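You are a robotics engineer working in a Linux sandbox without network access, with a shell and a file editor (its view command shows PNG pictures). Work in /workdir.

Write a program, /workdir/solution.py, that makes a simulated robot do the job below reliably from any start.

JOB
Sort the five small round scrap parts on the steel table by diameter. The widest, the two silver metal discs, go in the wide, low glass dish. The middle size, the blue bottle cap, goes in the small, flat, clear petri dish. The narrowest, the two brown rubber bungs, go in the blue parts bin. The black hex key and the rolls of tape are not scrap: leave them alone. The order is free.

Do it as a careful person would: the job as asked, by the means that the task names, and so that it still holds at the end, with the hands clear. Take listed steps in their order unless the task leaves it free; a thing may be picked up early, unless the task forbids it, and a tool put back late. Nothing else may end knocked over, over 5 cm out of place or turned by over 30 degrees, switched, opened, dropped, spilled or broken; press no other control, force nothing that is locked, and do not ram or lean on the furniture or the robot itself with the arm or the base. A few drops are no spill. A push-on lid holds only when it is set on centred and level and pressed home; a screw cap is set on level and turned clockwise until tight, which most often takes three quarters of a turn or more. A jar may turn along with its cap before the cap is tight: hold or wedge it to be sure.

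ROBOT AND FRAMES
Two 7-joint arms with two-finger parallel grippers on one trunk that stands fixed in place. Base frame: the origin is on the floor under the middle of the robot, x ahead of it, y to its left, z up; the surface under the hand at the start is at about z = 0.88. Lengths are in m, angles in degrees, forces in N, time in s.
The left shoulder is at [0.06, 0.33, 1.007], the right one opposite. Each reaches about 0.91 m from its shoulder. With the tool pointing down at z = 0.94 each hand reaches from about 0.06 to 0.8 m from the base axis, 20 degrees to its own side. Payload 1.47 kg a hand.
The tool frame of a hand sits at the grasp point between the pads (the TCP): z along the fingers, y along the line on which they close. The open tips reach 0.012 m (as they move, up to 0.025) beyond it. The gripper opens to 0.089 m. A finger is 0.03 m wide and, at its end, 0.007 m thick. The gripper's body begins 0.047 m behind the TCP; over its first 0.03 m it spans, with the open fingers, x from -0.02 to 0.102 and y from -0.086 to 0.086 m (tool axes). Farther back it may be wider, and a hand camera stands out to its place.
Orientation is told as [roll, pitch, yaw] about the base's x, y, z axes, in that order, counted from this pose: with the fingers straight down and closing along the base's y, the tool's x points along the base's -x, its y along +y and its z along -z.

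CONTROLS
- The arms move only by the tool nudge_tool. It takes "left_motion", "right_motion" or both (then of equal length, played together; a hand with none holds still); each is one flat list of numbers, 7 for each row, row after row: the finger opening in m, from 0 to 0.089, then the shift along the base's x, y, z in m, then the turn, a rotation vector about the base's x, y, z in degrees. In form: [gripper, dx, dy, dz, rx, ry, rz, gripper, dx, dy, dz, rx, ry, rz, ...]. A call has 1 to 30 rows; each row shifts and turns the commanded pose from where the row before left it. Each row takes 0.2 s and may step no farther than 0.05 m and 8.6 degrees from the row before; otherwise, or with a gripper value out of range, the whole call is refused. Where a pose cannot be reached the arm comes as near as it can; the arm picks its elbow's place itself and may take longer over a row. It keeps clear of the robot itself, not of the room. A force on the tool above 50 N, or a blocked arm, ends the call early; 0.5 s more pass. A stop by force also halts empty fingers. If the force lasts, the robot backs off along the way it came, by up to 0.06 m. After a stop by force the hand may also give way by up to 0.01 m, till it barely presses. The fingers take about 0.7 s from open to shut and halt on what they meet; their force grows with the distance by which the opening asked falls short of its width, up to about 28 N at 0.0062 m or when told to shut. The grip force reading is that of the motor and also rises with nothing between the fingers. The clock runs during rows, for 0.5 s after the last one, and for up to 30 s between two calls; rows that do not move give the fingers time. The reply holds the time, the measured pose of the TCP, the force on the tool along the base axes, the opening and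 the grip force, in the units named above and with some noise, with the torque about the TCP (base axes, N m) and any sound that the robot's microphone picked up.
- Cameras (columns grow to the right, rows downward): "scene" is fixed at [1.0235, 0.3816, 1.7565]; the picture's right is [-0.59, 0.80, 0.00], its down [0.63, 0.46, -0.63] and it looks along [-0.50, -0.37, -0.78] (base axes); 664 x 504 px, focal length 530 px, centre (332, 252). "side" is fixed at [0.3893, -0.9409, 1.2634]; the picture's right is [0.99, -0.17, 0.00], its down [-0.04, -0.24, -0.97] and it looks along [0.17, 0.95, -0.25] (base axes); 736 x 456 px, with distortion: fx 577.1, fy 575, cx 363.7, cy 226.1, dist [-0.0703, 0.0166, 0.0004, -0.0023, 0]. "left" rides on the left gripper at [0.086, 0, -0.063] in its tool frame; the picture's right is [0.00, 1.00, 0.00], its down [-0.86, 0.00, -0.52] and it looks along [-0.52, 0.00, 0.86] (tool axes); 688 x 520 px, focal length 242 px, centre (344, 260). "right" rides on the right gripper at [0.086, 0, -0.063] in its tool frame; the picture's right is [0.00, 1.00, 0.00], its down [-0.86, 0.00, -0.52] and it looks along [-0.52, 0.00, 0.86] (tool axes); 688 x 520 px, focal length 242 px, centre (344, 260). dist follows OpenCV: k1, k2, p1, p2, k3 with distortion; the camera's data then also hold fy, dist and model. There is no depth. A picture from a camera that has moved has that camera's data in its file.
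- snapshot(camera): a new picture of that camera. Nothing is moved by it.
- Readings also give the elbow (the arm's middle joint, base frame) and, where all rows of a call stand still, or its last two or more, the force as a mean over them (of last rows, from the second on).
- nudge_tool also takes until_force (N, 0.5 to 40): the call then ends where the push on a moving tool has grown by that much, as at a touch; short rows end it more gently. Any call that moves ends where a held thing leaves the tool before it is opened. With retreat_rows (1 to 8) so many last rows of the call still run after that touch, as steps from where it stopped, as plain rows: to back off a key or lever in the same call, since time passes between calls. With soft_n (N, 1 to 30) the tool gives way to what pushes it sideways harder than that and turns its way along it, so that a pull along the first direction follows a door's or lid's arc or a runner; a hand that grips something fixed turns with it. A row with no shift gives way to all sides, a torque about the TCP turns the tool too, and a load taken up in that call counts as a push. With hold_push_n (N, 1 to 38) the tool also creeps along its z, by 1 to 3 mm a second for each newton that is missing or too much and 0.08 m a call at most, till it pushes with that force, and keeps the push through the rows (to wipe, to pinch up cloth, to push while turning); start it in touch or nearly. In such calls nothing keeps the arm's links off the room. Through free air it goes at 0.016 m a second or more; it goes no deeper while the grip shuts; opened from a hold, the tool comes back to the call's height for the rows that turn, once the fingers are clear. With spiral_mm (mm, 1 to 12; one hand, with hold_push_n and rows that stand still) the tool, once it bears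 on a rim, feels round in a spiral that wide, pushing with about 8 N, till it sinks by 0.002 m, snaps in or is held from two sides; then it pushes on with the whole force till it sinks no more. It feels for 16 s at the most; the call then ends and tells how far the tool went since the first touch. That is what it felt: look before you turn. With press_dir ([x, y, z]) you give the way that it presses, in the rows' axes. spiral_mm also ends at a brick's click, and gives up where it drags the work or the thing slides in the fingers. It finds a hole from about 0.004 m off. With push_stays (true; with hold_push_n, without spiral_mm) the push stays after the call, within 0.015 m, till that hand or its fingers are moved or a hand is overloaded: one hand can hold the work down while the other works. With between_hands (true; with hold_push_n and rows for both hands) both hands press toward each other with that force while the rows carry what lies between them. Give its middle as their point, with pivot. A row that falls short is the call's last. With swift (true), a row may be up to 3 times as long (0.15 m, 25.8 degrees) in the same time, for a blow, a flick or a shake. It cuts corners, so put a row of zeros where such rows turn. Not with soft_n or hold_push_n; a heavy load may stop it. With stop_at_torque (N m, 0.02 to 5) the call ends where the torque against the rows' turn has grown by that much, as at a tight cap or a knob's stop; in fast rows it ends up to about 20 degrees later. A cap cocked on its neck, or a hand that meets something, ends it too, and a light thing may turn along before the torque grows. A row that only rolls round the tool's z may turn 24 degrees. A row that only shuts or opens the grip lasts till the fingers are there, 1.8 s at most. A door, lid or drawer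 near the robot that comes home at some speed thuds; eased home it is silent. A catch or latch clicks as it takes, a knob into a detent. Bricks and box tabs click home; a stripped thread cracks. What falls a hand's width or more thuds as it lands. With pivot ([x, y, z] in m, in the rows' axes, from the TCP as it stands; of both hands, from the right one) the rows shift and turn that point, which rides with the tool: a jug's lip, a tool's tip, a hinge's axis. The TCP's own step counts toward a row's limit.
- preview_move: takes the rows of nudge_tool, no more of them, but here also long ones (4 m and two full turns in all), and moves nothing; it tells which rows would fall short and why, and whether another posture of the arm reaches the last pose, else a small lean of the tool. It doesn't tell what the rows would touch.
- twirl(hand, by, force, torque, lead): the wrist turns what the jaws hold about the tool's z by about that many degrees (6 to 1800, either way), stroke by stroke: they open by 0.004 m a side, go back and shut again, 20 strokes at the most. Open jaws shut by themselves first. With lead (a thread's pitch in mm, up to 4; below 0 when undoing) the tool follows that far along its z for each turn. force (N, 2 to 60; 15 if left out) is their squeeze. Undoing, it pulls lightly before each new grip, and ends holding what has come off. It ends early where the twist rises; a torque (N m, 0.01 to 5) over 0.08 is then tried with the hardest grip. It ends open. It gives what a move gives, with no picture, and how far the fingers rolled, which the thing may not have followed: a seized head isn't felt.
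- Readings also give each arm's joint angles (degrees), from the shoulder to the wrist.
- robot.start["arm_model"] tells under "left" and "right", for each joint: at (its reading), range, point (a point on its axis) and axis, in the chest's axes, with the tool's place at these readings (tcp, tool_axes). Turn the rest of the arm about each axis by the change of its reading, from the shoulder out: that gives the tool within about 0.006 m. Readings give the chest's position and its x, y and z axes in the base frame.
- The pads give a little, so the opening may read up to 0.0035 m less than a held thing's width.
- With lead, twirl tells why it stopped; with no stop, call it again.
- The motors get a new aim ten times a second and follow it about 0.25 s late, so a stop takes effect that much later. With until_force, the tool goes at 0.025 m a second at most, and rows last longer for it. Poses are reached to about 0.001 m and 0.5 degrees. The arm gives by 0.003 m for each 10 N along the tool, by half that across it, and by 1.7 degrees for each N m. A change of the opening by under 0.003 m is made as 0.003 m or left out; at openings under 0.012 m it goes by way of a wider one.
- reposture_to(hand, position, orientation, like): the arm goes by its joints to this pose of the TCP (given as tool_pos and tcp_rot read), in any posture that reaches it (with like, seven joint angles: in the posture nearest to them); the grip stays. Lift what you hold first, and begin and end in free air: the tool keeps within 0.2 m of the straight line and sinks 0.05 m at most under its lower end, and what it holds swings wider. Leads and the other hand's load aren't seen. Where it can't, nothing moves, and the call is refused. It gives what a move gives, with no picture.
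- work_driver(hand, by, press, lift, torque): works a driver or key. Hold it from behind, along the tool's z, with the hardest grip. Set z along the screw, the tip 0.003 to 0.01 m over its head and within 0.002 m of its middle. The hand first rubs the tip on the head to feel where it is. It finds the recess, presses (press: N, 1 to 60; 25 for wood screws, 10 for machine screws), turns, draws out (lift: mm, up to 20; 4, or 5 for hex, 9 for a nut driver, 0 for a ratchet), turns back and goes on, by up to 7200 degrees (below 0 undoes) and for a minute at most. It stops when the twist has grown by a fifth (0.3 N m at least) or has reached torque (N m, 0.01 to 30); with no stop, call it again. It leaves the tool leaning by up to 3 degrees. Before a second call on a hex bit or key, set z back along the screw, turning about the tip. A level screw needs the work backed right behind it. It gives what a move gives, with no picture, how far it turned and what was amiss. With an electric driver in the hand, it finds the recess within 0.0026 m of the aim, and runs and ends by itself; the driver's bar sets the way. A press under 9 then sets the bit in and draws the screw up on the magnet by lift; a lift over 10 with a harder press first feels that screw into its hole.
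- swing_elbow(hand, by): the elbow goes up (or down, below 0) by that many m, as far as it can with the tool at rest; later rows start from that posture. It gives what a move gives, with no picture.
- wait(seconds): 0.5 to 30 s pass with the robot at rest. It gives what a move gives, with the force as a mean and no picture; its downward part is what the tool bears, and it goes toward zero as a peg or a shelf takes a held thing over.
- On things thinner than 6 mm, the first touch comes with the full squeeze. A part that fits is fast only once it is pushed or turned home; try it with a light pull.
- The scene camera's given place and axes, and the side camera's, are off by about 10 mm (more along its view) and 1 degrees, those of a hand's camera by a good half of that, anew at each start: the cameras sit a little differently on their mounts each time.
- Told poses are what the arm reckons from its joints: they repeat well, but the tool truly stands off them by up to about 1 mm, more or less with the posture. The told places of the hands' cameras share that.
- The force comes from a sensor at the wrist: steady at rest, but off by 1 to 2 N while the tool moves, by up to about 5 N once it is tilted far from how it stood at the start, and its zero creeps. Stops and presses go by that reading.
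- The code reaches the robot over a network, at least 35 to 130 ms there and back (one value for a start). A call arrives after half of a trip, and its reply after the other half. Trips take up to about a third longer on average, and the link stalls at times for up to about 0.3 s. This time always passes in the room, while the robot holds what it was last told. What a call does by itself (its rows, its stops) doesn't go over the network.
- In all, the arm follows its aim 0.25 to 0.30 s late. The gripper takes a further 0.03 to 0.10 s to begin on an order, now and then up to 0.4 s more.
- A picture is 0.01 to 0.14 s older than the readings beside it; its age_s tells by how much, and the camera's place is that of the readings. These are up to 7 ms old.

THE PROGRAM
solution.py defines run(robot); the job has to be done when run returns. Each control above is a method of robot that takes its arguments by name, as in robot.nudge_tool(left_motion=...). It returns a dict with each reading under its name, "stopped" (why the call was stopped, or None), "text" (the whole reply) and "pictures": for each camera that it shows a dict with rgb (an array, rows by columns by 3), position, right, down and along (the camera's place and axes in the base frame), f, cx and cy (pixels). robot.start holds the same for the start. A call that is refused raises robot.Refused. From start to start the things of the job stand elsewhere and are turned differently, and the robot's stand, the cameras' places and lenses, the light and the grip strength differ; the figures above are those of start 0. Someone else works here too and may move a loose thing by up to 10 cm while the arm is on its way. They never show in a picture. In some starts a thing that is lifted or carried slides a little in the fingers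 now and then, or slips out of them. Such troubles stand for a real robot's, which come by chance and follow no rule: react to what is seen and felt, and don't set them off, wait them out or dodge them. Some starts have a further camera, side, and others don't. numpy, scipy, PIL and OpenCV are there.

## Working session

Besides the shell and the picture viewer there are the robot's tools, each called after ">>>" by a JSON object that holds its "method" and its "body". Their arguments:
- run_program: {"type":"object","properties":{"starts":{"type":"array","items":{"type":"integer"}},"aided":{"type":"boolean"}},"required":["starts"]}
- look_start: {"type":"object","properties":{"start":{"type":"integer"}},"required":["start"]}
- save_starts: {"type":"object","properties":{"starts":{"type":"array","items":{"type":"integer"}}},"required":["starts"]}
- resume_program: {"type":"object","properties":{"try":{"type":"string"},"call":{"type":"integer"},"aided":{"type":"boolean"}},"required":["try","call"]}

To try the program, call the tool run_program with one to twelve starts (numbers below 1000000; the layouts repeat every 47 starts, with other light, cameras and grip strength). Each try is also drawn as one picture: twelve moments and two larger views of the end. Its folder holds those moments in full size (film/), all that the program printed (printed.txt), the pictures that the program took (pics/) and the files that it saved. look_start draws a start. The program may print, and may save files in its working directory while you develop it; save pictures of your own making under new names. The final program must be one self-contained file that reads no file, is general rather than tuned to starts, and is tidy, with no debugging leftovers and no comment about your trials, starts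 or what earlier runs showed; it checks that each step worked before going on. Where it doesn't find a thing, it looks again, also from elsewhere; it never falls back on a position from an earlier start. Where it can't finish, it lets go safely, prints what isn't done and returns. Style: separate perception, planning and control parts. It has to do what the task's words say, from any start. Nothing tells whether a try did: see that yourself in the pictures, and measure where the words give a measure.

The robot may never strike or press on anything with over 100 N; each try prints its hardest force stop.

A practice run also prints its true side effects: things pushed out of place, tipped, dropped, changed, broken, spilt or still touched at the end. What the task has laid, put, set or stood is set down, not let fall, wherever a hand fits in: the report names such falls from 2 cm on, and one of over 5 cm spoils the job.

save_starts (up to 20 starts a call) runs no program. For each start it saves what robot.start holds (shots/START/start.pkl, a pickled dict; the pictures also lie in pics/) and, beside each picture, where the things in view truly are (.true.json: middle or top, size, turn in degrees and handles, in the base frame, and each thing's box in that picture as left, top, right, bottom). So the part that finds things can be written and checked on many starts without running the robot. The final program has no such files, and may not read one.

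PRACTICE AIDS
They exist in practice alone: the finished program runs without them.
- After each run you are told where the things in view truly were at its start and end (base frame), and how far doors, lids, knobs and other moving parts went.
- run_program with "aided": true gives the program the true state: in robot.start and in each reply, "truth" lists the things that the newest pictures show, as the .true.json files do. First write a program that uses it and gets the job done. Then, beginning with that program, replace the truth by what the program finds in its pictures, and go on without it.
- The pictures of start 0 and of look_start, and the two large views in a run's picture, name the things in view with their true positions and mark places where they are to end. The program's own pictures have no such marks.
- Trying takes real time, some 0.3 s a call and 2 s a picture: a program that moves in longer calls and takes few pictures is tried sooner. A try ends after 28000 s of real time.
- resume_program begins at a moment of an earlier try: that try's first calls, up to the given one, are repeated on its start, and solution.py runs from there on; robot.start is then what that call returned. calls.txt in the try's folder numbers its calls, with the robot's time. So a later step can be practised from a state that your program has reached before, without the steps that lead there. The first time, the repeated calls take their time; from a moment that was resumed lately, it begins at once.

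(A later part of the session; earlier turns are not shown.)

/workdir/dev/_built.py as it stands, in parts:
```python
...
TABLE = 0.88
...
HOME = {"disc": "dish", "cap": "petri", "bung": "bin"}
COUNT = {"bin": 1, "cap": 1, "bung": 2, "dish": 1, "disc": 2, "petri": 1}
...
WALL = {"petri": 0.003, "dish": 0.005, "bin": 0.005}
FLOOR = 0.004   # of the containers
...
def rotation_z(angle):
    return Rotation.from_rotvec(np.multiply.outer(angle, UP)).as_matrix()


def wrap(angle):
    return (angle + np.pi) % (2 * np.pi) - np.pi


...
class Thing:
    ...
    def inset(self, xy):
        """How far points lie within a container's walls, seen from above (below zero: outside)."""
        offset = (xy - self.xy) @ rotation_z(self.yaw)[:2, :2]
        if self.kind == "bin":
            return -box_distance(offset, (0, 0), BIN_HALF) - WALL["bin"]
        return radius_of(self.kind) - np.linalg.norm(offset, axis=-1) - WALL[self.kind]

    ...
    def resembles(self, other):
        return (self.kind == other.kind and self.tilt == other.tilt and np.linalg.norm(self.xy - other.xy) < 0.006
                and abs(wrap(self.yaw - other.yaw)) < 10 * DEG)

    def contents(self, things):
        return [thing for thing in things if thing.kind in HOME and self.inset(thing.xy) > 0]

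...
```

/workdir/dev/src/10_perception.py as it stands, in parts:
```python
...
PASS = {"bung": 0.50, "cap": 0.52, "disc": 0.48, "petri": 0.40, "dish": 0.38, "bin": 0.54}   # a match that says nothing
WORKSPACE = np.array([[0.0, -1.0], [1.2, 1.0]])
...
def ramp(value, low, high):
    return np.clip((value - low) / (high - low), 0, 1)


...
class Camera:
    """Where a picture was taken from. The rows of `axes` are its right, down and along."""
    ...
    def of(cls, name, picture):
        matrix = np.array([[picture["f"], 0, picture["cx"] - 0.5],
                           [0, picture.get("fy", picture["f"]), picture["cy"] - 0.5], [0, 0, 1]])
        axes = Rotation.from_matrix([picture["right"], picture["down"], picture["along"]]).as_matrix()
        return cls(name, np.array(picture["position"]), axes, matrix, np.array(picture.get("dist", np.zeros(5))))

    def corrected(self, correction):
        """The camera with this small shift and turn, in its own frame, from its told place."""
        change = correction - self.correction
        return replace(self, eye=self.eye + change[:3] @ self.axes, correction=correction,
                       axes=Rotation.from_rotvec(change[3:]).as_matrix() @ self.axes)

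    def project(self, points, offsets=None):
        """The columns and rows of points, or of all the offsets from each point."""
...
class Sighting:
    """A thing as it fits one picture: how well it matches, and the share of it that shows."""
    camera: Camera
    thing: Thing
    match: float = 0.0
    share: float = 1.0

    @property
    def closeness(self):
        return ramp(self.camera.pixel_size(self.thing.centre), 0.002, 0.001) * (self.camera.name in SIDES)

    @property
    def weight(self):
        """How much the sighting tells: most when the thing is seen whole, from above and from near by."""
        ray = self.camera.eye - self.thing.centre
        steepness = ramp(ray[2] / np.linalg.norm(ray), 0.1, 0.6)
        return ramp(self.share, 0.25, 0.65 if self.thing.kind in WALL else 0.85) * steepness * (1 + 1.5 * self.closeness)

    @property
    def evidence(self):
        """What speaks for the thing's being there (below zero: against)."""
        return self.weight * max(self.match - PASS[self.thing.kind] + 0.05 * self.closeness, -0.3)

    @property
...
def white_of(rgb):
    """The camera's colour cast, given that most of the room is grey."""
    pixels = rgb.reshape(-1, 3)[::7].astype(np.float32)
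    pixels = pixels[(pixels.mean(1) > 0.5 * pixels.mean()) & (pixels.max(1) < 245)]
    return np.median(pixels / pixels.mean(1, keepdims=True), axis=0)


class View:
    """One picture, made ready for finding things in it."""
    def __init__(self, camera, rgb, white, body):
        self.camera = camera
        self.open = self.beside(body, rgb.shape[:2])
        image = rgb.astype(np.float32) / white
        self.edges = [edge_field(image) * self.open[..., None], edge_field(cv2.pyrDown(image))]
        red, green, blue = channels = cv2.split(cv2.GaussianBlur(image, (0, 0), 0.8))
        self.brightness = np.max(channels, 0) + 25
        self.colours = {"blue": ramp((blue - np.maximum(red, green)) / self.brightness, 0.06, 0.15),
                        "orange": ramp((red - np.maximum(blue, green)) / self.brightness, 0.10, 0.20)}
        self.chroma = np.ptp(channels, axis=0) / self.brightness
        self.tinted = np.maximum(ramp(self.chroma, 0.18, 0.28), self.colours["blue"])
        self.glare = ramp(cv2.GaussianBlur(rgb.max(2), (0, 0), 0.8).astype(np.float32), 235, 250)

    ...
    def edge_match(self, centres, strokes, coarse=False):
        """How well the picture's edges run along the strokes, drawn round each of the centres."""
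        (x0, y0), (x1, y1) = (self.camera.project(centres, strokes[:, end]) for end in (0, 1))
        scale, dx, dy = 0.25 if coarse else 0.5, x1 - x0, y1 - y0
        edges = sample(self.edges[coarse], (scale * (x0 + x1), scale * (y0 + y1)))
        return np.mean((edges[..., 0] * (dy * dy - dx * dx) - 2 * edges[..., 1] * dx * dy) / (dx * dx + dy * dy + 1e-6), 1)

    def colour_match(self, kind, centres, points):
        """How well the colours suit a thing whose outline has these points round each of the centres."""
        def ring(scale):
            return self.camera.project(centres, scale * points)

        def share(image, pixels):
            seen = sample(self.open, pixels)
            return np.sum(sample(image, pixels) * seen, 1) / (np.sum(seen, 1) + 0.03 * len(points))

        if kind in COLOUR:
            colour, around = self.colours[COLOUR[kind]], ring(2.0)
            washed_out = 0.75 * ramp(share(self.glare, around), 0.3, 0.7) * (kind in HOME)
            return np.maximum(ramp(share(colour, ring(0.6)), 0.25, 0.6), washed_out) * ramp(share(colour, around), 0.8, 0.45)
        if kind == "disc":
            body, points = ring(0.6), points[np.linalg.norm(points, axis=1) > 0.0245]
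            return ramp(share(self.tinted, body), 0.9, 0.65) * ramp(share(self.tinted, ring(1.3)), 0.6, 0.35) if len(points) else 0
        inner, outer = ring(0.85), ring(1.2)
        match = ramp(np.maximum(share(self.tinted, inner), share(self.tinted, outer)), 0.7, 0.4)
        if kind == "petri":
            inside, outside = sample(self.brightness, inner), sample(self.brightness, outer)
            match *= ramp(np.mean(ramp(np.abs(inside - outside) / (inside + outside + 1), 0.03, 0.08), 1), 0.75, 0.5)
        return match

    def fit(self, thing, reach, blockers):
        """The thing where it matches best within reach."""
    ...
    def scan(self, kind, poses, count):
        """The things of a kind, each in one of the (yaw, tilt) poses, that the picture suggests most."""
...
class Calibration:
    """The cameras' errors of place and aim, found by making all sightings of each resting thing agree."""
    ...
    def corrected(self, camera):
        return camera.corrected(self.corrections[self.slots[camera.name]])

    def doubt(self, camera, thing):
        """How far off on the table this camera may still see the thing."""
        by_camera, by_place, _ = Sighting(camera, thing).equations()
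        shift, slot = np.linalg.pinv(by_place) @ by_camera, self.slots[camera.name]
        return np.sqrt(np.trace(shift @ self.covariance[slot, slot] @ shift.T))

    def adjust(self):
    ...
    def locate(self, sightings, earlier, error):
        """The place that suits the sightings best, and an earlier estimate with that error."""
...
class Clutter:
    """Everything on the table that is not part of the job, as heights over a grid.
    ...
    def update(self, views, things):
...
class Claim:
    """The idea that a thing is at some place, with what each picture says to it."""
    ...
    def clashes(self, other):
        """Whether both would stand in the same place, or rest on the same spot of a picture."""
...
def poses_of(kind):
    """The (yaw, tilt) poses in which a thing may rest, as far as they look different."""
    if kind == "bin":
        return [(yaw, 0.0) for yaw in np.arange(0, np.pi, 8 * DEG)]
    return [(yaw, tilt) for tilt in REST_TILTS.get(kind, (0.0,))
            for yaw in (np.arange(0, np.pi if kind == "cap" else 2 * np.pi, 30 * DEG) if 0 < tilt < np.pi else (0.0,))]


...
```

```bash
cd /workdir/dev; cat build.py stub.py rec.py fake.py logs.py p4.py p5.py par.sh pdev.py; ls ../runs
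```

```text
import sys,glob
def text(mode):
    rd=lambda f:open('/workdir/dev/'+f).read()
    if mode=='truth': return rd('src/00_base.py')+rd('stub.py')+rd('src/20_planning.py')+rd('src/30_control.py')+rd('rec.py')
    s=''.join(open(f).read() for f in sorted(glob.glob('/workdir/dev/src/*.py')))
    return s+rd('rec.py') if mode=='rec' else s
if __name__=='__main__': open('/workdir/solution.py','w').write(text(sys.argv[1]))

KIND={'blank flange':'disc','crystallising dish':'dish','cap':'cap','petri dish':'petri','rubber bung':'bung','parts bin':'bin'}
TRUTH=[]
class TrueClutter:
    def __init__(s,truth):
        cap=[t for t in truth if t['name']=='cap'][0]; y=cap['yaw']; R=rotation_z(np.radians(y))[:2,:2]; o=np.array(cap['centre'][:2])
        s.box=Thing('bin',o+R@[-.327,.357],np.radians(y-11)); s.cyl=[(o+R@[.345,.004],.062,.05),(o+R@[-.41,.52],.06,.31)]
    def distance(s,P):
        d=box_distance(s.box.local(P),(0,0,0),(.08,.07,.35))
        for c,r,h in s.cyl:
            d=np.minimum(d,box_distance(np.c_[np.linalg.norm(P[:,:2]-c,axis=1),P[:,2]-.88],(0,0),(r,h)))
        return d
class World:
    def __init__(s): s.things=[]; s.clutter=None; s.held=[]; s.spots=[]
    def observe(s,pictures,body,held):
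        s.held=held; out=[]
        if s.clutter is None: s.clutter=TrueClutter(TRUTH)
        for t in TRUTH:
            if t['name'] not in KIND: continue
            k=KIND[t['name']]; xy=np.array(t['centre'][:2])
            if not .85<t['centre'][2]-t['size'][2]/2<.9: continue
            c=sorted([x for x in s.of_kind(k) if x not in out],key=lambda x:np.linalg.norm(x.xy-xy))
            if c and np.linalg.norm(c[0].xy-xy)<.02: x=c[0]
            elif s.missing([k]): x=Thing(k,xy); s.things.append(x)
            else:
                others=[np.array(u['centre'][:2]) for u in TRUTH if u['name']==t['name'] and u is not t]
                c=[x for x in c if all(np.linalg.norm(x.xy-o)>.02 for o in others)]
                if not c: continue
                x=c[0]; print('   MOVED',k,x.xy,xy)
            x.xy=xy; x.yaw=np.radians(t['yaw']) if k=='bin' else 0.; out.append(x)
            if t['tilt']>20 and k in HOME: print('   TILTED',t); x.tilt=min(REST_TILTS[k],key=lambda a:abs(a-np.radians(t['tilt']))); x.yaw=np.radians(t['yaw'])
        if not s.spots: s.spots=[t.xy.copy() for t in s.things]
        return out
    def of_kind(s,k): return [t for t in s.things if t.kind==k]
    def missing(s,kinds): return [k for k in kinds if len(s.of_kind(k))+s.held.count(k)<COUNT[k]]
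    def places_to_search(s,kinds): return s.spots
    def middle(s): return np.array([*np.mean(s.spots,0),TABLE])
    def area(s): return np.array(s.spots)
    def forget(s,t): s.things.remove(t)
    def expect(s,t): s.things.append(t); s.held=[]
    def at_home(s,p): return any(c.inset(p.xy)>0 for c in s.of_kind(HOME[p.kind]))
    def expect_moved(s,box,shift,turn):
        for t in s.things:
            if t is not box and box.inset(t.xy)>0: t.xy=box.xy+shift+rotation_z(turn)[:2,:2]@(t.xy-box.xy)
        box.xy=box.xy+shift; box.yaw+=turn

import pickle as _pk, time as _tm, traceback as _tb
class _Rec:
    def __init__(s,robot):
        s._r=robot; s.start=robot.start; s.Refused=robot.Refused; s.log=[]; s.last=dict(robot.start); s.n=0
        s._truth(robot.start,True)
        for c,p in robot.start['pictures'].items(): s._pic(c,p,robot.start)
    def _truth(s,r,new):
        if 'TRUTH' in globals() and 'truth' in r:
            if new: TRUTH[:]=r['truth']
    def _pic(s,c,p,r):
        q={k:v for k,v in p.items() if k!='rgb'}; q['png']=cv2.imencode('.png',p['rgb'])[1]
        s.log.append(('pic',c,q,{k:v for k,v in s.last.items() if k not in('pictures','text','truth','arm_model')},r.get('truth')))
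    def __getattr__(s,name):
        f=getattr(s._r,name)
        def g(**k):
            r=f(**k); s.n+=1
            if name=='snapshot':
                s._pic(k['camera'],r['pictures'][k['camera']],r); s._truth(r,True); print('  #%d snap'%s.n,k['camera'])
            else:
                s.last.update(r); h='left' if 'left_motion' in k or k.get('hand')=='left' else 'right'
                m=k.get(h+'_motion',[0])
                print('  #%d %s %s n%d g%.3f%s t%.0f'%(s.n,name[:5],h[0],len(m)//7,m[0],' F' if 'until_force' in k else '',r['time']),r[h+'_tool_pos'],np.round(r[h+'_joint angles']).astype(int).tolist(),'gap',r[h+'_finger_gap'],'F',r[h+'_wrist_force'],r['stopped'] or '', ' / '.join(l for l in r['text'].split('\n') if 'sound' in l.lower() or 'heard' in l.lower()))
            return r
        return g
def _trace(cls,name):
    f=getattr(cls,name)
    def g(self,*a,**k):
        d=lambda x: '%s(%.3f,%.3f,%.0f,%.0f)'%(x.kind,*x.xy,np.degrees(x.yaw),np.degrees(x.tilt)) if isinstance(x,Thing) else x.side if isinstance(x,Hand) else 'goal c%.1f d%.0f %s %s'%(x.cost,x.drop*1000,x.final[:3].round(3),np.degrees(x.final[3:]).round()) if isinstance(x,Goal) else str(np.round(x,3)) if isinstance(x,float) or isinstance(x,np.ndarray) and x.ndim==1 else ''
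        print(name,*[d(x) for x in a],'cpu %.0f'%_tm.process_time()); s=getattr(self,'robot',None)
        r=f(self,*a,**k)
        if name=='best_transfer': print('  ->',r and (r.hand.side,round(r.cost,1),round(r.drop*1000),round(np.degrees(r.pitch))))
        return r
    setattr(cls,name,g)
for _n in('sort','take','set_down','put_aside','slide_bin','best_transfer','recover','survey','look_closely','put_bin_back','draw_bin_closer','hand_over'): _trace(Sorter,_n)
for _n in('enter','swing'): _trace(Hand,_n)
_run=run
def run(robot):
    r=_Rec(robot)
    try: _run(r)
    except Exception: _tb.print_exc(file=__import__('sys').stdout)
    if getattr(robot,'fake',None) is not True: _pk.dump((r.log,{k:v for k,v in robot.start.items() if k!='pictures'}),open('log.pkl','wb'))
# kinematic stand-in for the robot, for logic tests with the true state
from common import *; import build,sys,copy,time,io,contextlib
G={}; exec(compile(build.text('truth'),'/workdir/dev/_truth.py','exec'),G); open('/workdir/dev/_truth.py','w').write(build.text('truth'))
S=type('S',(),G); Rot=G['Rotation']
class Fake:
    fake=True
    class Refused(Exception): pass
    def __init__(s,n):
        s.start=load(n); s.T=copy.deepcopy(truth(n)); s.start['truth']=s.T; s.A={h:G['Arm'](s.start,h) for h in G['SIDES']}
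        s.q={h:np.radians(s.start[h+'_joint angles']) for h in s.A}; s.gap={h:.089 for h in s.A}; s.held={h:None for h in s.A}; s.t=0; s.cl=G['TrueClutter'](s.T); s.worst=1
        s.b0=copy.deepcopy([t for t in s.T if t['name']=='parts bin'][0])
    def reply(s):
        r=dict(stopped=None,text='',time=s.t)
        for h,A in s.A.items():
            p,R,_=A.tool(s.q[h][None]); r[h+'_tool_pos']=p[0].round(4).tolist(); r[h+'_tcp_rot']=Rot.from_matrix(R[0]*[-1,1,-1]).as_euler('xyz',degrees=True); r[h+'_joint angles']=np.degrees(s.q[h]); r[h+'_finger_gap']=s.gap[h]; r[h+'_wrist_force']=0
        return r
    def snapshot(s,camera): return dict(pictures={camera:dict(rgb=np.zeros((2,2,3),np.uint8))},truth=s.T)
    def carry(s,h):
        if s.held[h]:
            t,c,y=s.held[h]; p,R,_=s.A[h].tool(s.q[h][None]); t['centre']=(p[0]+R[0]@c).tolist(); t['foot_top_z'][0]=t['centre'][2]-t['size'][2]/2
            if t['name']=='parts bin':
                v=R[0]@y; t['yaw']=np.degrees(np.arctan2(v[1],v[0]))
                for u,cc in s.inbin: u['centre']=(p[0]+R[0]@cc).tolist()
    def reposture_to(s,hand,position,orientation,like): s.q[hand]=np.radians(like); s.t+=1.5; s.carry(hand); return s.reply()
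    def nudge_tool(s,left_motion=None,right_motion=None,**k):
        h='left' if left_motion else 'right'; A=s.A[h]; rows=np.reshape(left_motion or right_motion,(-1,7)); p,R,_=A.tool(s.q[h][None]); p,R=p[0],R[0]
        assert len(rows)<=30 and np.linalg.norm(rows[:,1:4],axis=1).max()<=.05 and np.linalg.norm(rows[:,4:],axis=1).max()<=8.6
        for r in rows:
            p=p+r[1:4]; R=Rot.from_rotvec(r[4:],degrees=True).as_matrix()@R; s.t+=.2
            s.q[h]=A.solve(s.q[h][None],A.pose(p,R,s.q[h])[None],5)[0][0]; s.carry(h)
            sp=np.vstack([A.links(s.q[h][None])[0],G['carry_spheres'](G['hand_spheres'](s.gap[h]),p,R)]); s.worst=min(s.worst,(s.cl.distance(sp[:,:3])-sp[:,3]).min())
        g=rows[-1,0]
        if g==0 and not s.held[h] and s.gap[h]>0:
            s.gap[h]=0
            for t in s.T:
                kd=G['KIND'].get(t['name'])
                if kd in G['HOME'] and np.linalg.norm(p-t['centre'])<.045 or kd=='bin' and p[2]>.97 and np.linalg.norm(p-t['centre'])<.17:
                    s.held[h]=(t,(t['centre']-p)@R,G['rotation_z'](np.radians(t['yaw']))[:,0]@R); s.gap[h]=G['GRIPS'][kd][0] if kd!='bin' else .003
                    if kd=='bin': s.inbin=[(u,(u['centre']-p)@R) for u in s.T if u.get('in') and u['name']=='rubber bung']
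                    break
        elif g>0:
            if s.held[h]:
                t=s.held[h][0]; t['in']=True; s.falls.append(round((t['foot_top_z'][0]-.883)*1000)); t['foot_top_z'][0]=.88; t['centre'][2]=.88+t['size'][2]/2
            s.held[h]=None; s.gap[h]=g
        s.t+=.5; return s.reply()
for n in map(int,sys.argv[2:]):
    f=Fake(n); f.falls=[]; t0=time.time(); buf=io.StringIO()
    if sys.argv[1]=='v': G['run'](f)
    else:
        with contextlib.redirect_stdout(buf): G['run'](f)
        L=buf.getvalue().split('\n'); open('/tmp/fake%d.txt'%n,'w').write(buf.getvalue())
        b=[t for t in f.T if t['name']=='parts bin'][0]
        print(n,'cpu %.0f t %.0f clutter %.3f'%(time.time()-t0,f.t,f.worst),'falls',f.falls,'bin %.3f'%np.linalg.norm(np.subtract(b['centre'],f.b0['centre'])),{k:sum(l.startswith(k) for l in L) for k in('swing','slide_bin','hand_over','  #')},[l for l in L if l.startswith(('Trouble','Not','All','Trace'))],flush=True)
from common import *
KIND={'blank flange':'disc','crystallising dish':'dish','cap':'cap','petri dish':'petri','rubber bung':'bung','parts bin':'bin'}
def runs(): return sorted(glob.glob('/workdir/runs/00[678]_*/log.pkl'))
def readlog(f):
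    log,start=pickle.load(open(f,'rb')); out=[]
    for e in log:
        _,c,q,r,t=e; q=dict(q); q['rgb']=cv2.imdecode(q.pop('png'),1); out.append((c,q,r,t))
    return out,start
if __name__=='__main__':
    import sys
    L,st=readlog(sys.argv[1]); a,b=int(sys.argv[2]),int(sys.argv[3])
    print([(i,e[0]) for i,e in enumerate(L)])
    save('a.png',grid([label(e[1]['rgb'],'%d %s'%(i,e[0])) for i,e in list(enumerate(L))[a:b]],3))
# replay: world estimates against the truth
from pcal import *
def compare(w,T):
    TH=things(T); errs=[]; bad=[]
    for t in TH:
        c=[x for x in w.of_kind(t.kind) if np.linalg.norm(x.xy-t.xy)<.025]
        if not c: bad.append('MISS %s%s'%(t.kind,t.xy)); continue
        errs.append(np.linalg.norm(c[0].xy-t.xy)*1e3)
        if t.kind=='bin' and abs(S.wrap(c[0].yaw-t.yaw))>.05: bad.append('YAW %.0f'%np.degrees(S.wrap(c[0].yaw-t.yaw)))
        if c[0].tilt!=t.tilt: bad.append('TILT %s %.0f'%(t.kind,np.degrees(c[0].tilt)))
    for x in w.things:
        if not any(t.kind==x.kind and np.linalg.norm(x.xy-t.xy)<.025 for t in TH): bad.append('FALSE %s%s'%(x.kind,x.xy))
    return errs,bad
def groups(L):
    i=0
    while i<len(L):
        n=len({e[0] for e in L[:4]}) if L[i][0]=='scene' else 1
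        yield i,L[i:i+n]; i+=n
def replay(n,L,st,verbose=False,upto=999,hook=None):
    w=None; known={}; close=[]; msgs=[]; first=[]; t0=time.time(); prev=None
    for i,G in groups(L):
        if i>upto: break
        P={e[0]:e[1] for e in G}; r=G[-1][2]; T=list({(t['name'],tuple(np.round(t['centre'],3))):t for e in G for t in e[3]}.values())
        w=w or S.World(P); held=[KIND[t['name']] for t in T if t['name'] in KIND and t['foot_top_z'][0]>.89]
        if held and prev is not None and not w.held:
            c=[x for x in w.of_kind(held[0]) if not w.at_home(x)]
            if c: w.forget(min(c,key=lambda x:np.linalg.norm(x.xy-prev)))
        if w.held and not held:
            for t in things(T):
                if t.kind==w.held[0] and t.floor>.88 and not any(np.linalg.norm(x.xy-t.xy)<.015 for x in w.of_kind(t.kind)): w.expect(S.Thing(t.kind,t.xy+.002,floor=t.floor))
        for t in things(T):
            if t.kind=='bin' and w.of_kind('bin') and len(G)>1 and i>7 and np.linalg.norm(t.xy-w.of_kind('bin')[0].xy)>.02: b=w.of_kind('bin')[0]; w.expect_moved(b,t.xy-b.xy+.002,S.wrap(t.yaw-b.yaw)+.02)
        conf=w.observe(P,body(st,r,T),held)
        if len(G)>1:
            e,bad=compare(w,T); first.append('%.0f'%max(e,default=0)); msgs+=['%d:%s'%(i,b) for b in bad]
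        else:
            c=G[0][0]; h=S.Hand(R0(st),dict(r),c); p=h.pose; aim=p[:3]+h.arm.rotation(p)[:,2]*(p[2]-.89)/max(-h.arm.rotation(p)[2,2],.5)*.6; prev=aim[:2]
            TH=things(T); tg=[t for t in TH if t.kind==S.HOME[held[0]]] if held else [t for t in TH if t.kind in S.HOME]
            for t in sorted(tg,key=lambda t:np.linalg.norm(t.xy-aim[:2]))[:1]:
                x=[x for x in conf if x.kind==t.kind and np.linalg.norm(x.xy-t.xy)<.025]
                if x: close.append(np.linalg.norm(x[0].xy-t.xy)*1e3)
                else: msgs.append('%d:UNCONF %s'%(i,t.kind))
            msgs+=['%d:%s'%(i,b) for b in compare(w,T)[1] if b.startswith(('YAW','TILT'))]
        if hook: hook(n,i,w,G)
    print(n,'t%.0f'%(time.time()-t0),'overview',*first,'| close',*['%.0f'%c for c in close],'|',*msgs,flush=True)
    return w
if __name__=='__main__':
    for j,(n,L,st) in enumerate(dataset()):
        if j%2==int(sys.argv[1]) and (n[0]=='s')==(sys.argv[2]=='s'): replay(n,L,st)
from p4 import *
def hmap(w,n):
    h=w.clutter.heights; im=cv2.applyColorMap(np.where(h>0,40+215*np.sqrt(np.clip(h/.4,0,1)),0).astype(np.uint8),cv2.COLORMAP_TURBO)[...,::-1].copy(); im[h==0]=235
    im=cv2.resize(im,None,fx=2,fy=2,interpolation=0); px=lambda xy:((np.asarray(xy)-S.WORKSPACE[0])/.004+1)[...,::-1].astype(np.int32)
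    for t in w.things:
        for p in px((t.centre+S.outline(t).mean(1))[:,:2]): cv2.circle(im,tuple(p.tolist()),1,(0,0,0),-1)
    for y in(.33,-.33): cv2.circle(im,tuple(px((.06,y)).tolist()),8,(255,0,255),-1)
    return label(im,n)
if __name__=='__main__':
    ims=[]
    for j,(n,L,st) in enumerate(dataset()):
        if n[0]=='s': break
        if j%2==int(sys.argv[1]): replay(n,L,st,upto=int(sys.argv[2]),hook=lambda n,i,w,G: i==int(sys.argv[3]) and ims.append(hmap(w,n)))
    save('c%s.png'%sys.argv[1],grid(ims,4))
export OMP_NUM_THREADS=1 OPENBLAS_NUM_THREADS=1 OPENCV_FOR_THREADS_NUM=1
f=$1; shift
(python $f 0 "$@" > /tmp/o0 2>&1 & sleep 2; python $f 1 "$@" > /tmp/o1 2>&1; wait); cat /tmp/o0 /tmp/o1
from logs import *; import mk,sys,time
S=mk.module(); np.set_printoptions(precision=3,suppress=True,linewidth=170)
def things(T,all=False):
    out=[]
    for t in T:
        if t['name'] in KIND and t['foot_top_z'][0]<.89:
            k=KIND[t['name']]; x=S.Thing(k,np.array(t['centre'][:2]),np.radians(t['yaw']) if k=='bin' else 0.,floor=.884 if t['foot_top_z'][0]>.882 else .88)
            if t['tilt']>20 and k in S.HOME: x.tilt=min(S.REST_TILTS[k],key=lambda a:abs(a-np.radians(t['tilt']))); x.yaw=np.radians(t['yaw'])
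            out.append(x)
    return out
class R0:
    def __init__(s,st): s.start=st
def body(st,r,T=()):
    B=[]
    for side in S.SIDES:
        h=S.Hand(R0(st),dict(r),side); B.append(h.body())
    for t in T or ():
        if t['name'] in KIND and t['foot_top_z'][0]>.89: B.append(np.array([[*t['centre'],t['size'][0]/2+.002]]))
    return np.vstack(B)
def white(rgb):
    p=rgb.reshape(-1,3)[::7].astype(float); m=p.mean(1); p=p[(m>60)&(p.max(1)<245)]
    return np.median(p/p.mean(1,keepdims=True),axis=0)
def draw(im,cam,th,col=(0,255,0),k=1,o=(0,0),seen=None):
    e=(np.stack(cam.project(th.centre+S.outline(th,cam.eye).mean(1)),1)+.5-o)*k-.5
    for i,p in enumerate(e):
        if np.abs(p).max()<1e4: cv2.circle(im,tuple((p*16).astype(int).tolist()),16,col if seen is None or seen[i] else (255,0,0),-1,cv2.LINE_AA,4)
def crop(rgb,cam,th,size=260,others=(),seen=None):
    e=np.stack(cam.project(th.centre+S.outline(th,cam.eye).mean(1)),1); e=np.clip(e,-50,800); c=(e.max(0)+e.min(0))/2; h=np.ptp(e,axis=0).max()*.7+5; k=size/2/h; o=c-h
    im=cv2.warpAffine(rgb,np.array([[k,0,(.5-o[0])*k-.5],[0,k,(.5-o[1])*k-.5]],float),(size,size),flags=cv2.INTER_CUBIC)
    draw(im,cam,th,k=k,o=o,seen=seen)
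    return im

def trace():
    f=S.World.choose
    def g(self,claims,*a):
        r=f(self,claims,*a)
        for c in sorted(claims,key=lambda c:(c.thing.kind,-c.belief)):
            if c.belief>-.1 or c in r or c.thing in self.tracks: print('  *' if any(c is x for x in r) else '   ',c.thing.kind,c.thing.xy,'y%.0f t%.0f'%(np.degrees(c.thing.yaw),np.degrees(c.thing.tilt)),'p%.2f b%.2f'%(c.prior,c.belief),*['%s %.2f/%.1f'%(s.camera.name[:2],s.match,s.weight) for s in c.sightings])
        print(); return r
    S.World.choose=g
003_start0
004_start0
005_start0
006_start0
006_start6
007_start14
008_start1
008_start10
008_start11
008_start12
008_start13
008_start2
008_start3
008_start4
008_start5
008_start7
008_start8
008_start9
```

```bash
cd /workdir/dev; cp -r src src_bak1; python - <<'E'
import re
p='src/10_perception.py'; s=open(p).read()
def rep(a,b):
    global s
    assert s.count(a)==1,(s.count(a),a); s=s.replace(a,b)
rep('''        self.colours = {"blue": ramp((blue - np.maximum(red, green)) / self.brightness, 0.06, 0.15),
                        "orange": ramp((red - np.maximum(blue, green)) / self.brightness, 0.10, 0.20)}
''','''        bluish, reddish = (blue - np.maximum(red, green)) / self.brightness, (red - np.maximum(blue, green)) / self.brightness
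        self.colours = {"blue": ramp(bluish, 0.06, 0.15)}
        # In the shadow of the bin a bung shows only as a dark, warm patch among the blue.
        shadow = ramp(cv2.blur(self.colours["blue"], (81, 81)), 0.3, 0.5) * ramp(self.brightness, 110, 85)
        self.colours["orange"] = np.maximum(ramp(reddish, 0.10, 0.20), shadow * ramp(reddish, -0.03, 0.04))
''')
rep('''    share: float = 1.0

    @property
    def closeness''','''    share: float = 1.0
    shaded: bool = False   # then a poor match says next to nothing

    @property
    def closeness''')
rep('''        return ramp(self.share, 0.25, 0.65 if self.thing.kind in WALL else 0.85) * steepness * (1 + 1.5 * self.closeness)
''','''        wholeness = ramp(self.share, 0.25, 0.65 if self.thing.kind in WALL else 0.85)
        return wholeness * steepness * (1 + 1.5 * self.closeness)
''')
rep('''        return self.weight * max(self.match - PASS[self.thing.kind] + 0.05 * self.closeness, -0.3)
''','''        excess = self.match - PASS[self.thing.kind] + 0.05 * self.closeness
        return self.weight * (max(excess + 0.1, -0.03) if self.shaded else max(excess, -0.3))
''')
rep('''        if kind == "disc":
            body, points = ring(0.6), points[np.linalg.norm(points, axis=1) > 0.0245]
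            return ramp(share(self.tinted, body), 0.9, 0.65) * ramp(share(self.tinted, ring(1.3)), 0.6, 0.35) if len(points) else 0
''','''        if kind == "disc":
            rim = points[np.linalg.norm(points, axis=1) > 0.0245]
            around = share(self.tinted, self.camera.project(centres, 1.3 * rim)) if len(rim) else 1.0
            return ramp(share(self.tinted, ring(0.6)), 0.9, 0.65) * ramp(around, 0.6, 0.35)
''')
rep('''+ 0.03 * len(points))''','''+ 0.03 * seen.shape[1])''')
rep('''            return np.maximum(ramp(share(colour, ring(0.6)), 0.25, 0.6), washed_out) * ramp(share(colour, around), 0.8, 0.45)
''','''            inside = np.maximum(ramp(share(colour, ring(0.6)), 0.25, 0.6), washed_out)
            return inside * ramp(share(colour, around), 0.8, 0.45)
''')
rep('''        return np.mean((edges[..., 0] * (dy * dy - dx * dx) - 2 * edges[..., 1] * dx * dy) / (dx * dx + dy * dy + 1e-6), 1)
''','''        along = edges[..., 0] * (dy * dy - dx * dx) - 2 * edges[..., 1] * dx * dy
        return np.mean(along / (dx * dx + dy * dy + 1e-6), 1)
''')
i=s.index('class World:')
s=s[:i]+'''class World:
    """What is known of the things on the table."""

    def __init__(self, pictures):
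        self.whites = {name: white_of(picture["rgb"]) for name, picture in pictures.items()}
        self.calibration = Calibration(list(pictures))
        self.clutter = Clutter()
        self.tracks = {}      # each known thing, with its sightings since it last moved
        self.trust = {}       # in each known thing's being where it is
        self.held = []        # the kinds of the parts in the hands
        self.dismissed = []   # things that a close look didn't bear out
        self.lost = []        # things as they were when last seen or felt
        self.visited = []     # places where things have surely been

    @property
    def things(self):
        return list(self.tracks)

    def of_kind(self, kind):
        return [thing for thing in self.tracks if thing.kind == kind]

    def missing(self, kinds):
        return [kind for kind in kinds if len(self.of_kind(kind)) + self.held.count(kind) < COUNT[kind]]

    def at_home(self, part):
        return any(container.inset(part.xy) > 0 for container in self.of_kind(HOME[part.kind]))

    def area(self):
        """Points on the table, spanning the part of it where the job stands."""
        places = np.array(self.visited or [WORKSPACE.mean(0)])
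        return (places[:, None] + 0.02 * np.array([(1, 0), (0, 1), (-1, 0), (0, -1)])).reshape(-1, 2)

    def middle(self):
        return np.append((self.area().min(0) + self.area().max(0)) / 2, TABLE)

    def places_to_search(self, kinds):
        """Where missing things may be: where they were lost, in the containers, and then all round."""
        grid = self.middle()[:2] + 0.22 * np.array(list(itertools.product(range(-2, 3), repeat=2)))
        gaps = cKDTree(self.area()).query(grid)[0]
        places = [thing.xy for thing in self.lost[::-1] if thing.kind in kinds]
        places += [thing.xy for thing in self.things if thing.kind in WALL and set(kinds) & set(HOME)]
        places += [grid[i] for i in np.argsort(gaps) if gaps[i] < 0.3]
        chosen = []
        for xy in places:
            if all(np.linalg.norm(xy - other) > 0.1 for other in chosen):
                chosen.append(xy)
        return chosen

    def expect(self, thing):
        """Takes a thing to be at its place, to be borne out by the next pictures."""
        self.tracks[thing], self.trust[thing] = [], 0.3
        self.calibration.tracks.append(self.tracks[thing])

    def expect_moved(self, box, shift, turn):
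        for part in box.contents(self.things):
            part.xy, part.yaw = box.xy + shift + rotation_z(turn)[:2, :2] @ (part.xy - box.xy), part.yaw + turn
            self.expect(part)
        box.xy, box.yaw = box.xy + shift, box.yaw + turn
        self.expect(box)

    def forget(self, thing):
        self.tracks.pop(thing, None)

    def lose(self, thing):
        self.lost.append(replace(thing))
        self.forget(thing)

    def dismiss(self, thing):
        self.dismissed.append(replace(thing))
        self.lose(thing)

    def observe(self, pictures, body, held):
        """Brings everything up to date with new pictures, and returns the things that they confirm."""
        self.held = held
        views = [View(self.calibration.corrected(Camera.of(name, picture)), picture["rgb"], self.whites[name], body)
                 for name, picture in pictures.items()]
        for _ in range(1 if self.tracks else 2):
            confirmed = self.adopt(self.choose(self.claims(views), len(views) > 1))
            for view in views:
                view.camera = self.calibration.corrected(view.camera)
        if len(views) > 1 and self.tracks:
            self.clutter.update(views, self.things)
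        return confirmed

    def sight(self, view, thing, reach):
        boxes = self.of_kind("bin") if thing.kind != "bin" else []
        sighting = view.fit(thing, reach, [self.clutter] + boxes)
        sighting.shaded = thing in self.tracks and any(box.inset(thing.xy) > 0 for box in boxes)
        return sighting

    def claim(self, views, thing, prior):
        reaches = [min(0.008 + 2 * self.calibration.doubt(view.camera, thing), 0.06) for view in views]
        return Claim(thing, [self.sight(view, thing, reach) for view, reach in zip(views, reaches)], prior)

    def claims(self, views):
        """Checks the known things, and searches the pictures for those that are missing or in doubt."""
        claims = [self.claim(views, thing, self.trust[thing]) for thing in self.things]
        for kind in COUNT:
            doubted = [claim.thing for claim in claims if claim.thing.kind == kind and claim.doubtful]
            anywhere = len(views) > 1 or self.missing([kind])
            upright_only = kind == "disc" and not (self.tracks and (doubted or self.missing([kind])))
            for view in views if anywhere or doubted else ():
                for thing in view.scan(kind, poses_of(kind)[:1 if upright_only else None], COUNT[kind] + 2):
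                    if anywhere or any(np.linalg.norm(thing.xy - other.xy) < 0.17 for other in doubted):
                        claims += self.new_claims(views, view, thing, claims)
        return claims

    def new_claims(self, views, view, thing, claims):
        """Claims for a thing that one view suggests, unless it fits badly or is claimed already."""
        if thing.kind in HOME and any(box.kind in WALL and box.inset(thing.xy) > 0 for box in self.things):
            thing.floor += FLOOR
        new = []
        for turn in (0.0, np.pi) if thing.kind == "bin" else (0.0,):
            sighting = self.sight(view, replace(thing, yaw=thing.yaw + turn), 0.035 if thing.kind == "bin" else 0.008)
            known = [other for claim in claims for other in claim.sightings if other.camera is view.camera]
            if sighting.evidence > 0 and not any(sighting.thing.resembles(other.thing) for other in known):
                new.append(self.claim(views, sighting.thing, -self.unlikeliness(sighting.thing)))
        return new

    def unlikeliness(self, thing):
        """How much evidence it takes to believe in a thing at a new place."""
        refuted = sum(other.kind == thing.kind and np.linalg.norm(other.xy - thing.xy) < 0.02 for other in self.dismissed)
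        reversed_bin = thing.kind == "bin" and any(np.cos(box.yaw - thing.yaw) < 0 for box in self.of_kind("bin"))
        return 0.15 + 0.15 * bool(thing.tilt) + 0.4 * refuted + 0.15 * reversed_bin

    def choose(self, claims, overview):
        """The most credible claims that can hold together. One picture alone drops no thing without a substitute."""
        chosen = []
        for claim in sorted(claims, key=lambda claim: -claim.belief):
            kind = claim.thing.kind
            room = COUNT[kind] - self.held.count(kind) - sum(other.thing.kind == kind for other in chosen)
            credible = claim.belief > 0 or (claim.thing in self.tracks and not overview)
            if credible and room > 0 and not any(claim.clashes(other) for other in chosen):
                chosen.append(claim)
        return chosen

    def adopt(self, claims):
        """Makes the claims the known things, and returns those that are confirmed."""
        gone = [thing for thing in self.things if all(claim.thing is not thing for claim in claims)]
        for thing in gone:
            self.lose(thing)
        for claim in claims:
            if claim.thing not in self.tracks:
                former = min((thing for thing in gone if thing.kind == claim.thing.kind),
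                             key=lambda thing: np.linalg.norm(thing.xy - claim.thing.xy), default=None)
                if former:
                    gone.remove(former)
                    vars(former).update(vars(claim.thing))
                    claim.thing = former
                self.expect(claim.thing)
            self.trust[claim.thing] = np.clip(claim.belief, 0.1, 0.6)
        confirmed = [claim for claim in claims if claim.evidence > 0.08 and claim.support]
        errors = [0.002 if self.tracks[claim.thing] else 0.02 for claim in confirmed]
        for claim in confirmed:
            self.tracks[claim.thing] += claim.support
        self.calibration.adjust()
        for claim, error in zip(confirmed, errors):
            thing = claim.thing
            thing.xy = self.calibration.locate(claim.support, thing.xy, error)
            thing.yaw += np.average([0.0] + [wrap(sighting.thing.yaw - thing.yaw) for sighting in claim.support],
                                    weights=[error ** -2] + [sighting.error ** -2 for sighting in claim.support])
            if claim.evidence > 0.4:
                self.visited.append(thing.xy)
        return [claim.thing for claim in confirmed]
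'''
open(p,'w').write(s)
E
sed -i 's#/workdir/runs/00\[678\]_\*/log.pkl#/workdir/runs/00[678]_*/log.pkl#' logs.py; time sh par.sh p4.py r
```

```text
006_start0 t23 overview 3 2 2 2 2 | close 1 1 1 1 0 1 1 1 1 1 2 1 1 1 1 1 0 |
007_start14 t20 overview 8 4 2 2 | close 1 2 1 1 2 2 1 1 2 1 2 1 2 1 1 2 2 | 27:TILT bung 0 28:TILT bung 0 29:TILT bung 0
008_start10 t13 overview 4 2 1 | close 1 1 0 1 1 0 1 1 1 1 1 1 0 1 0 |
008_start12 t21 overview 6 5 3 3 3 | close 1 2 1 0 0 1 1 0 1 1 1 1 2 1 0 1 1 |
008_start2 t14 overview 4 3 1 | close 0 1 1 1 0 1 1 1 1 0 2 0 1 2 1 |
008_start4 t33 overview 2 2 1 2 2 | close 1 1 1 1 0 1 1 0 0 1 1 2 1 0 1 0 1 1 0 0 1 0 1 0 0 1 1 1 1 1 1 1 1 1 | 23:UNCONF disc 40:UNCONF dish 43:UNCONF dish 46:UNCONF dish 49:UNCONF dish 52:UNCONF dish 55:UNCONF dish
008_start7 t19 overview 3 2 2 2 1 | close 0 1 1 1 1 1 1 1 0 1 1 2 1 0 2 1 1 |
008_start9 t14 overview 5 4 1 | close 1 1 1 0 0 0 0 1 0 0 1 0 1 1 1 |
006_start6 t24 overview 10 2 2 1 2 | close 0 2 1 1 1 1 1 1 0 1 1 1 0 1 1 1 1 |
008_start1 t14 overview 10 6 3 | close 2 2 1 2 5 2 2 3 2 2 3 2 1 3 2 |
008_start11 t25 overview 9 6 2 2 2 | close 2 2 1 2 3 1 0 2 1 2 1 1 2 1 1 1 1 |
008_start13 t17 overview 6 4 3 1 | close 1 2 0 1 1 1 1 1 0 0 1 2 1 1 1 0 |
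008_start3 t24 overview 8 3 2 1 2 | close 1 1 1 1 0 1 1 0 0 1 1 1 1 1 0 2 1 |
008_start5 t14 overview 7 4 2 | close 2 2 1 1 1 1 1 2 1 1 1 2 1 1 2 |
008_start8 t23 overview 4 3 2 1 2 | close 1 2 2 2 2 2 1 1 1 2 1 1 0 0 0 0 | 17:UNCONF bung
real	2m41.857s
user	4m56.934s
sys	0m5.160s
```

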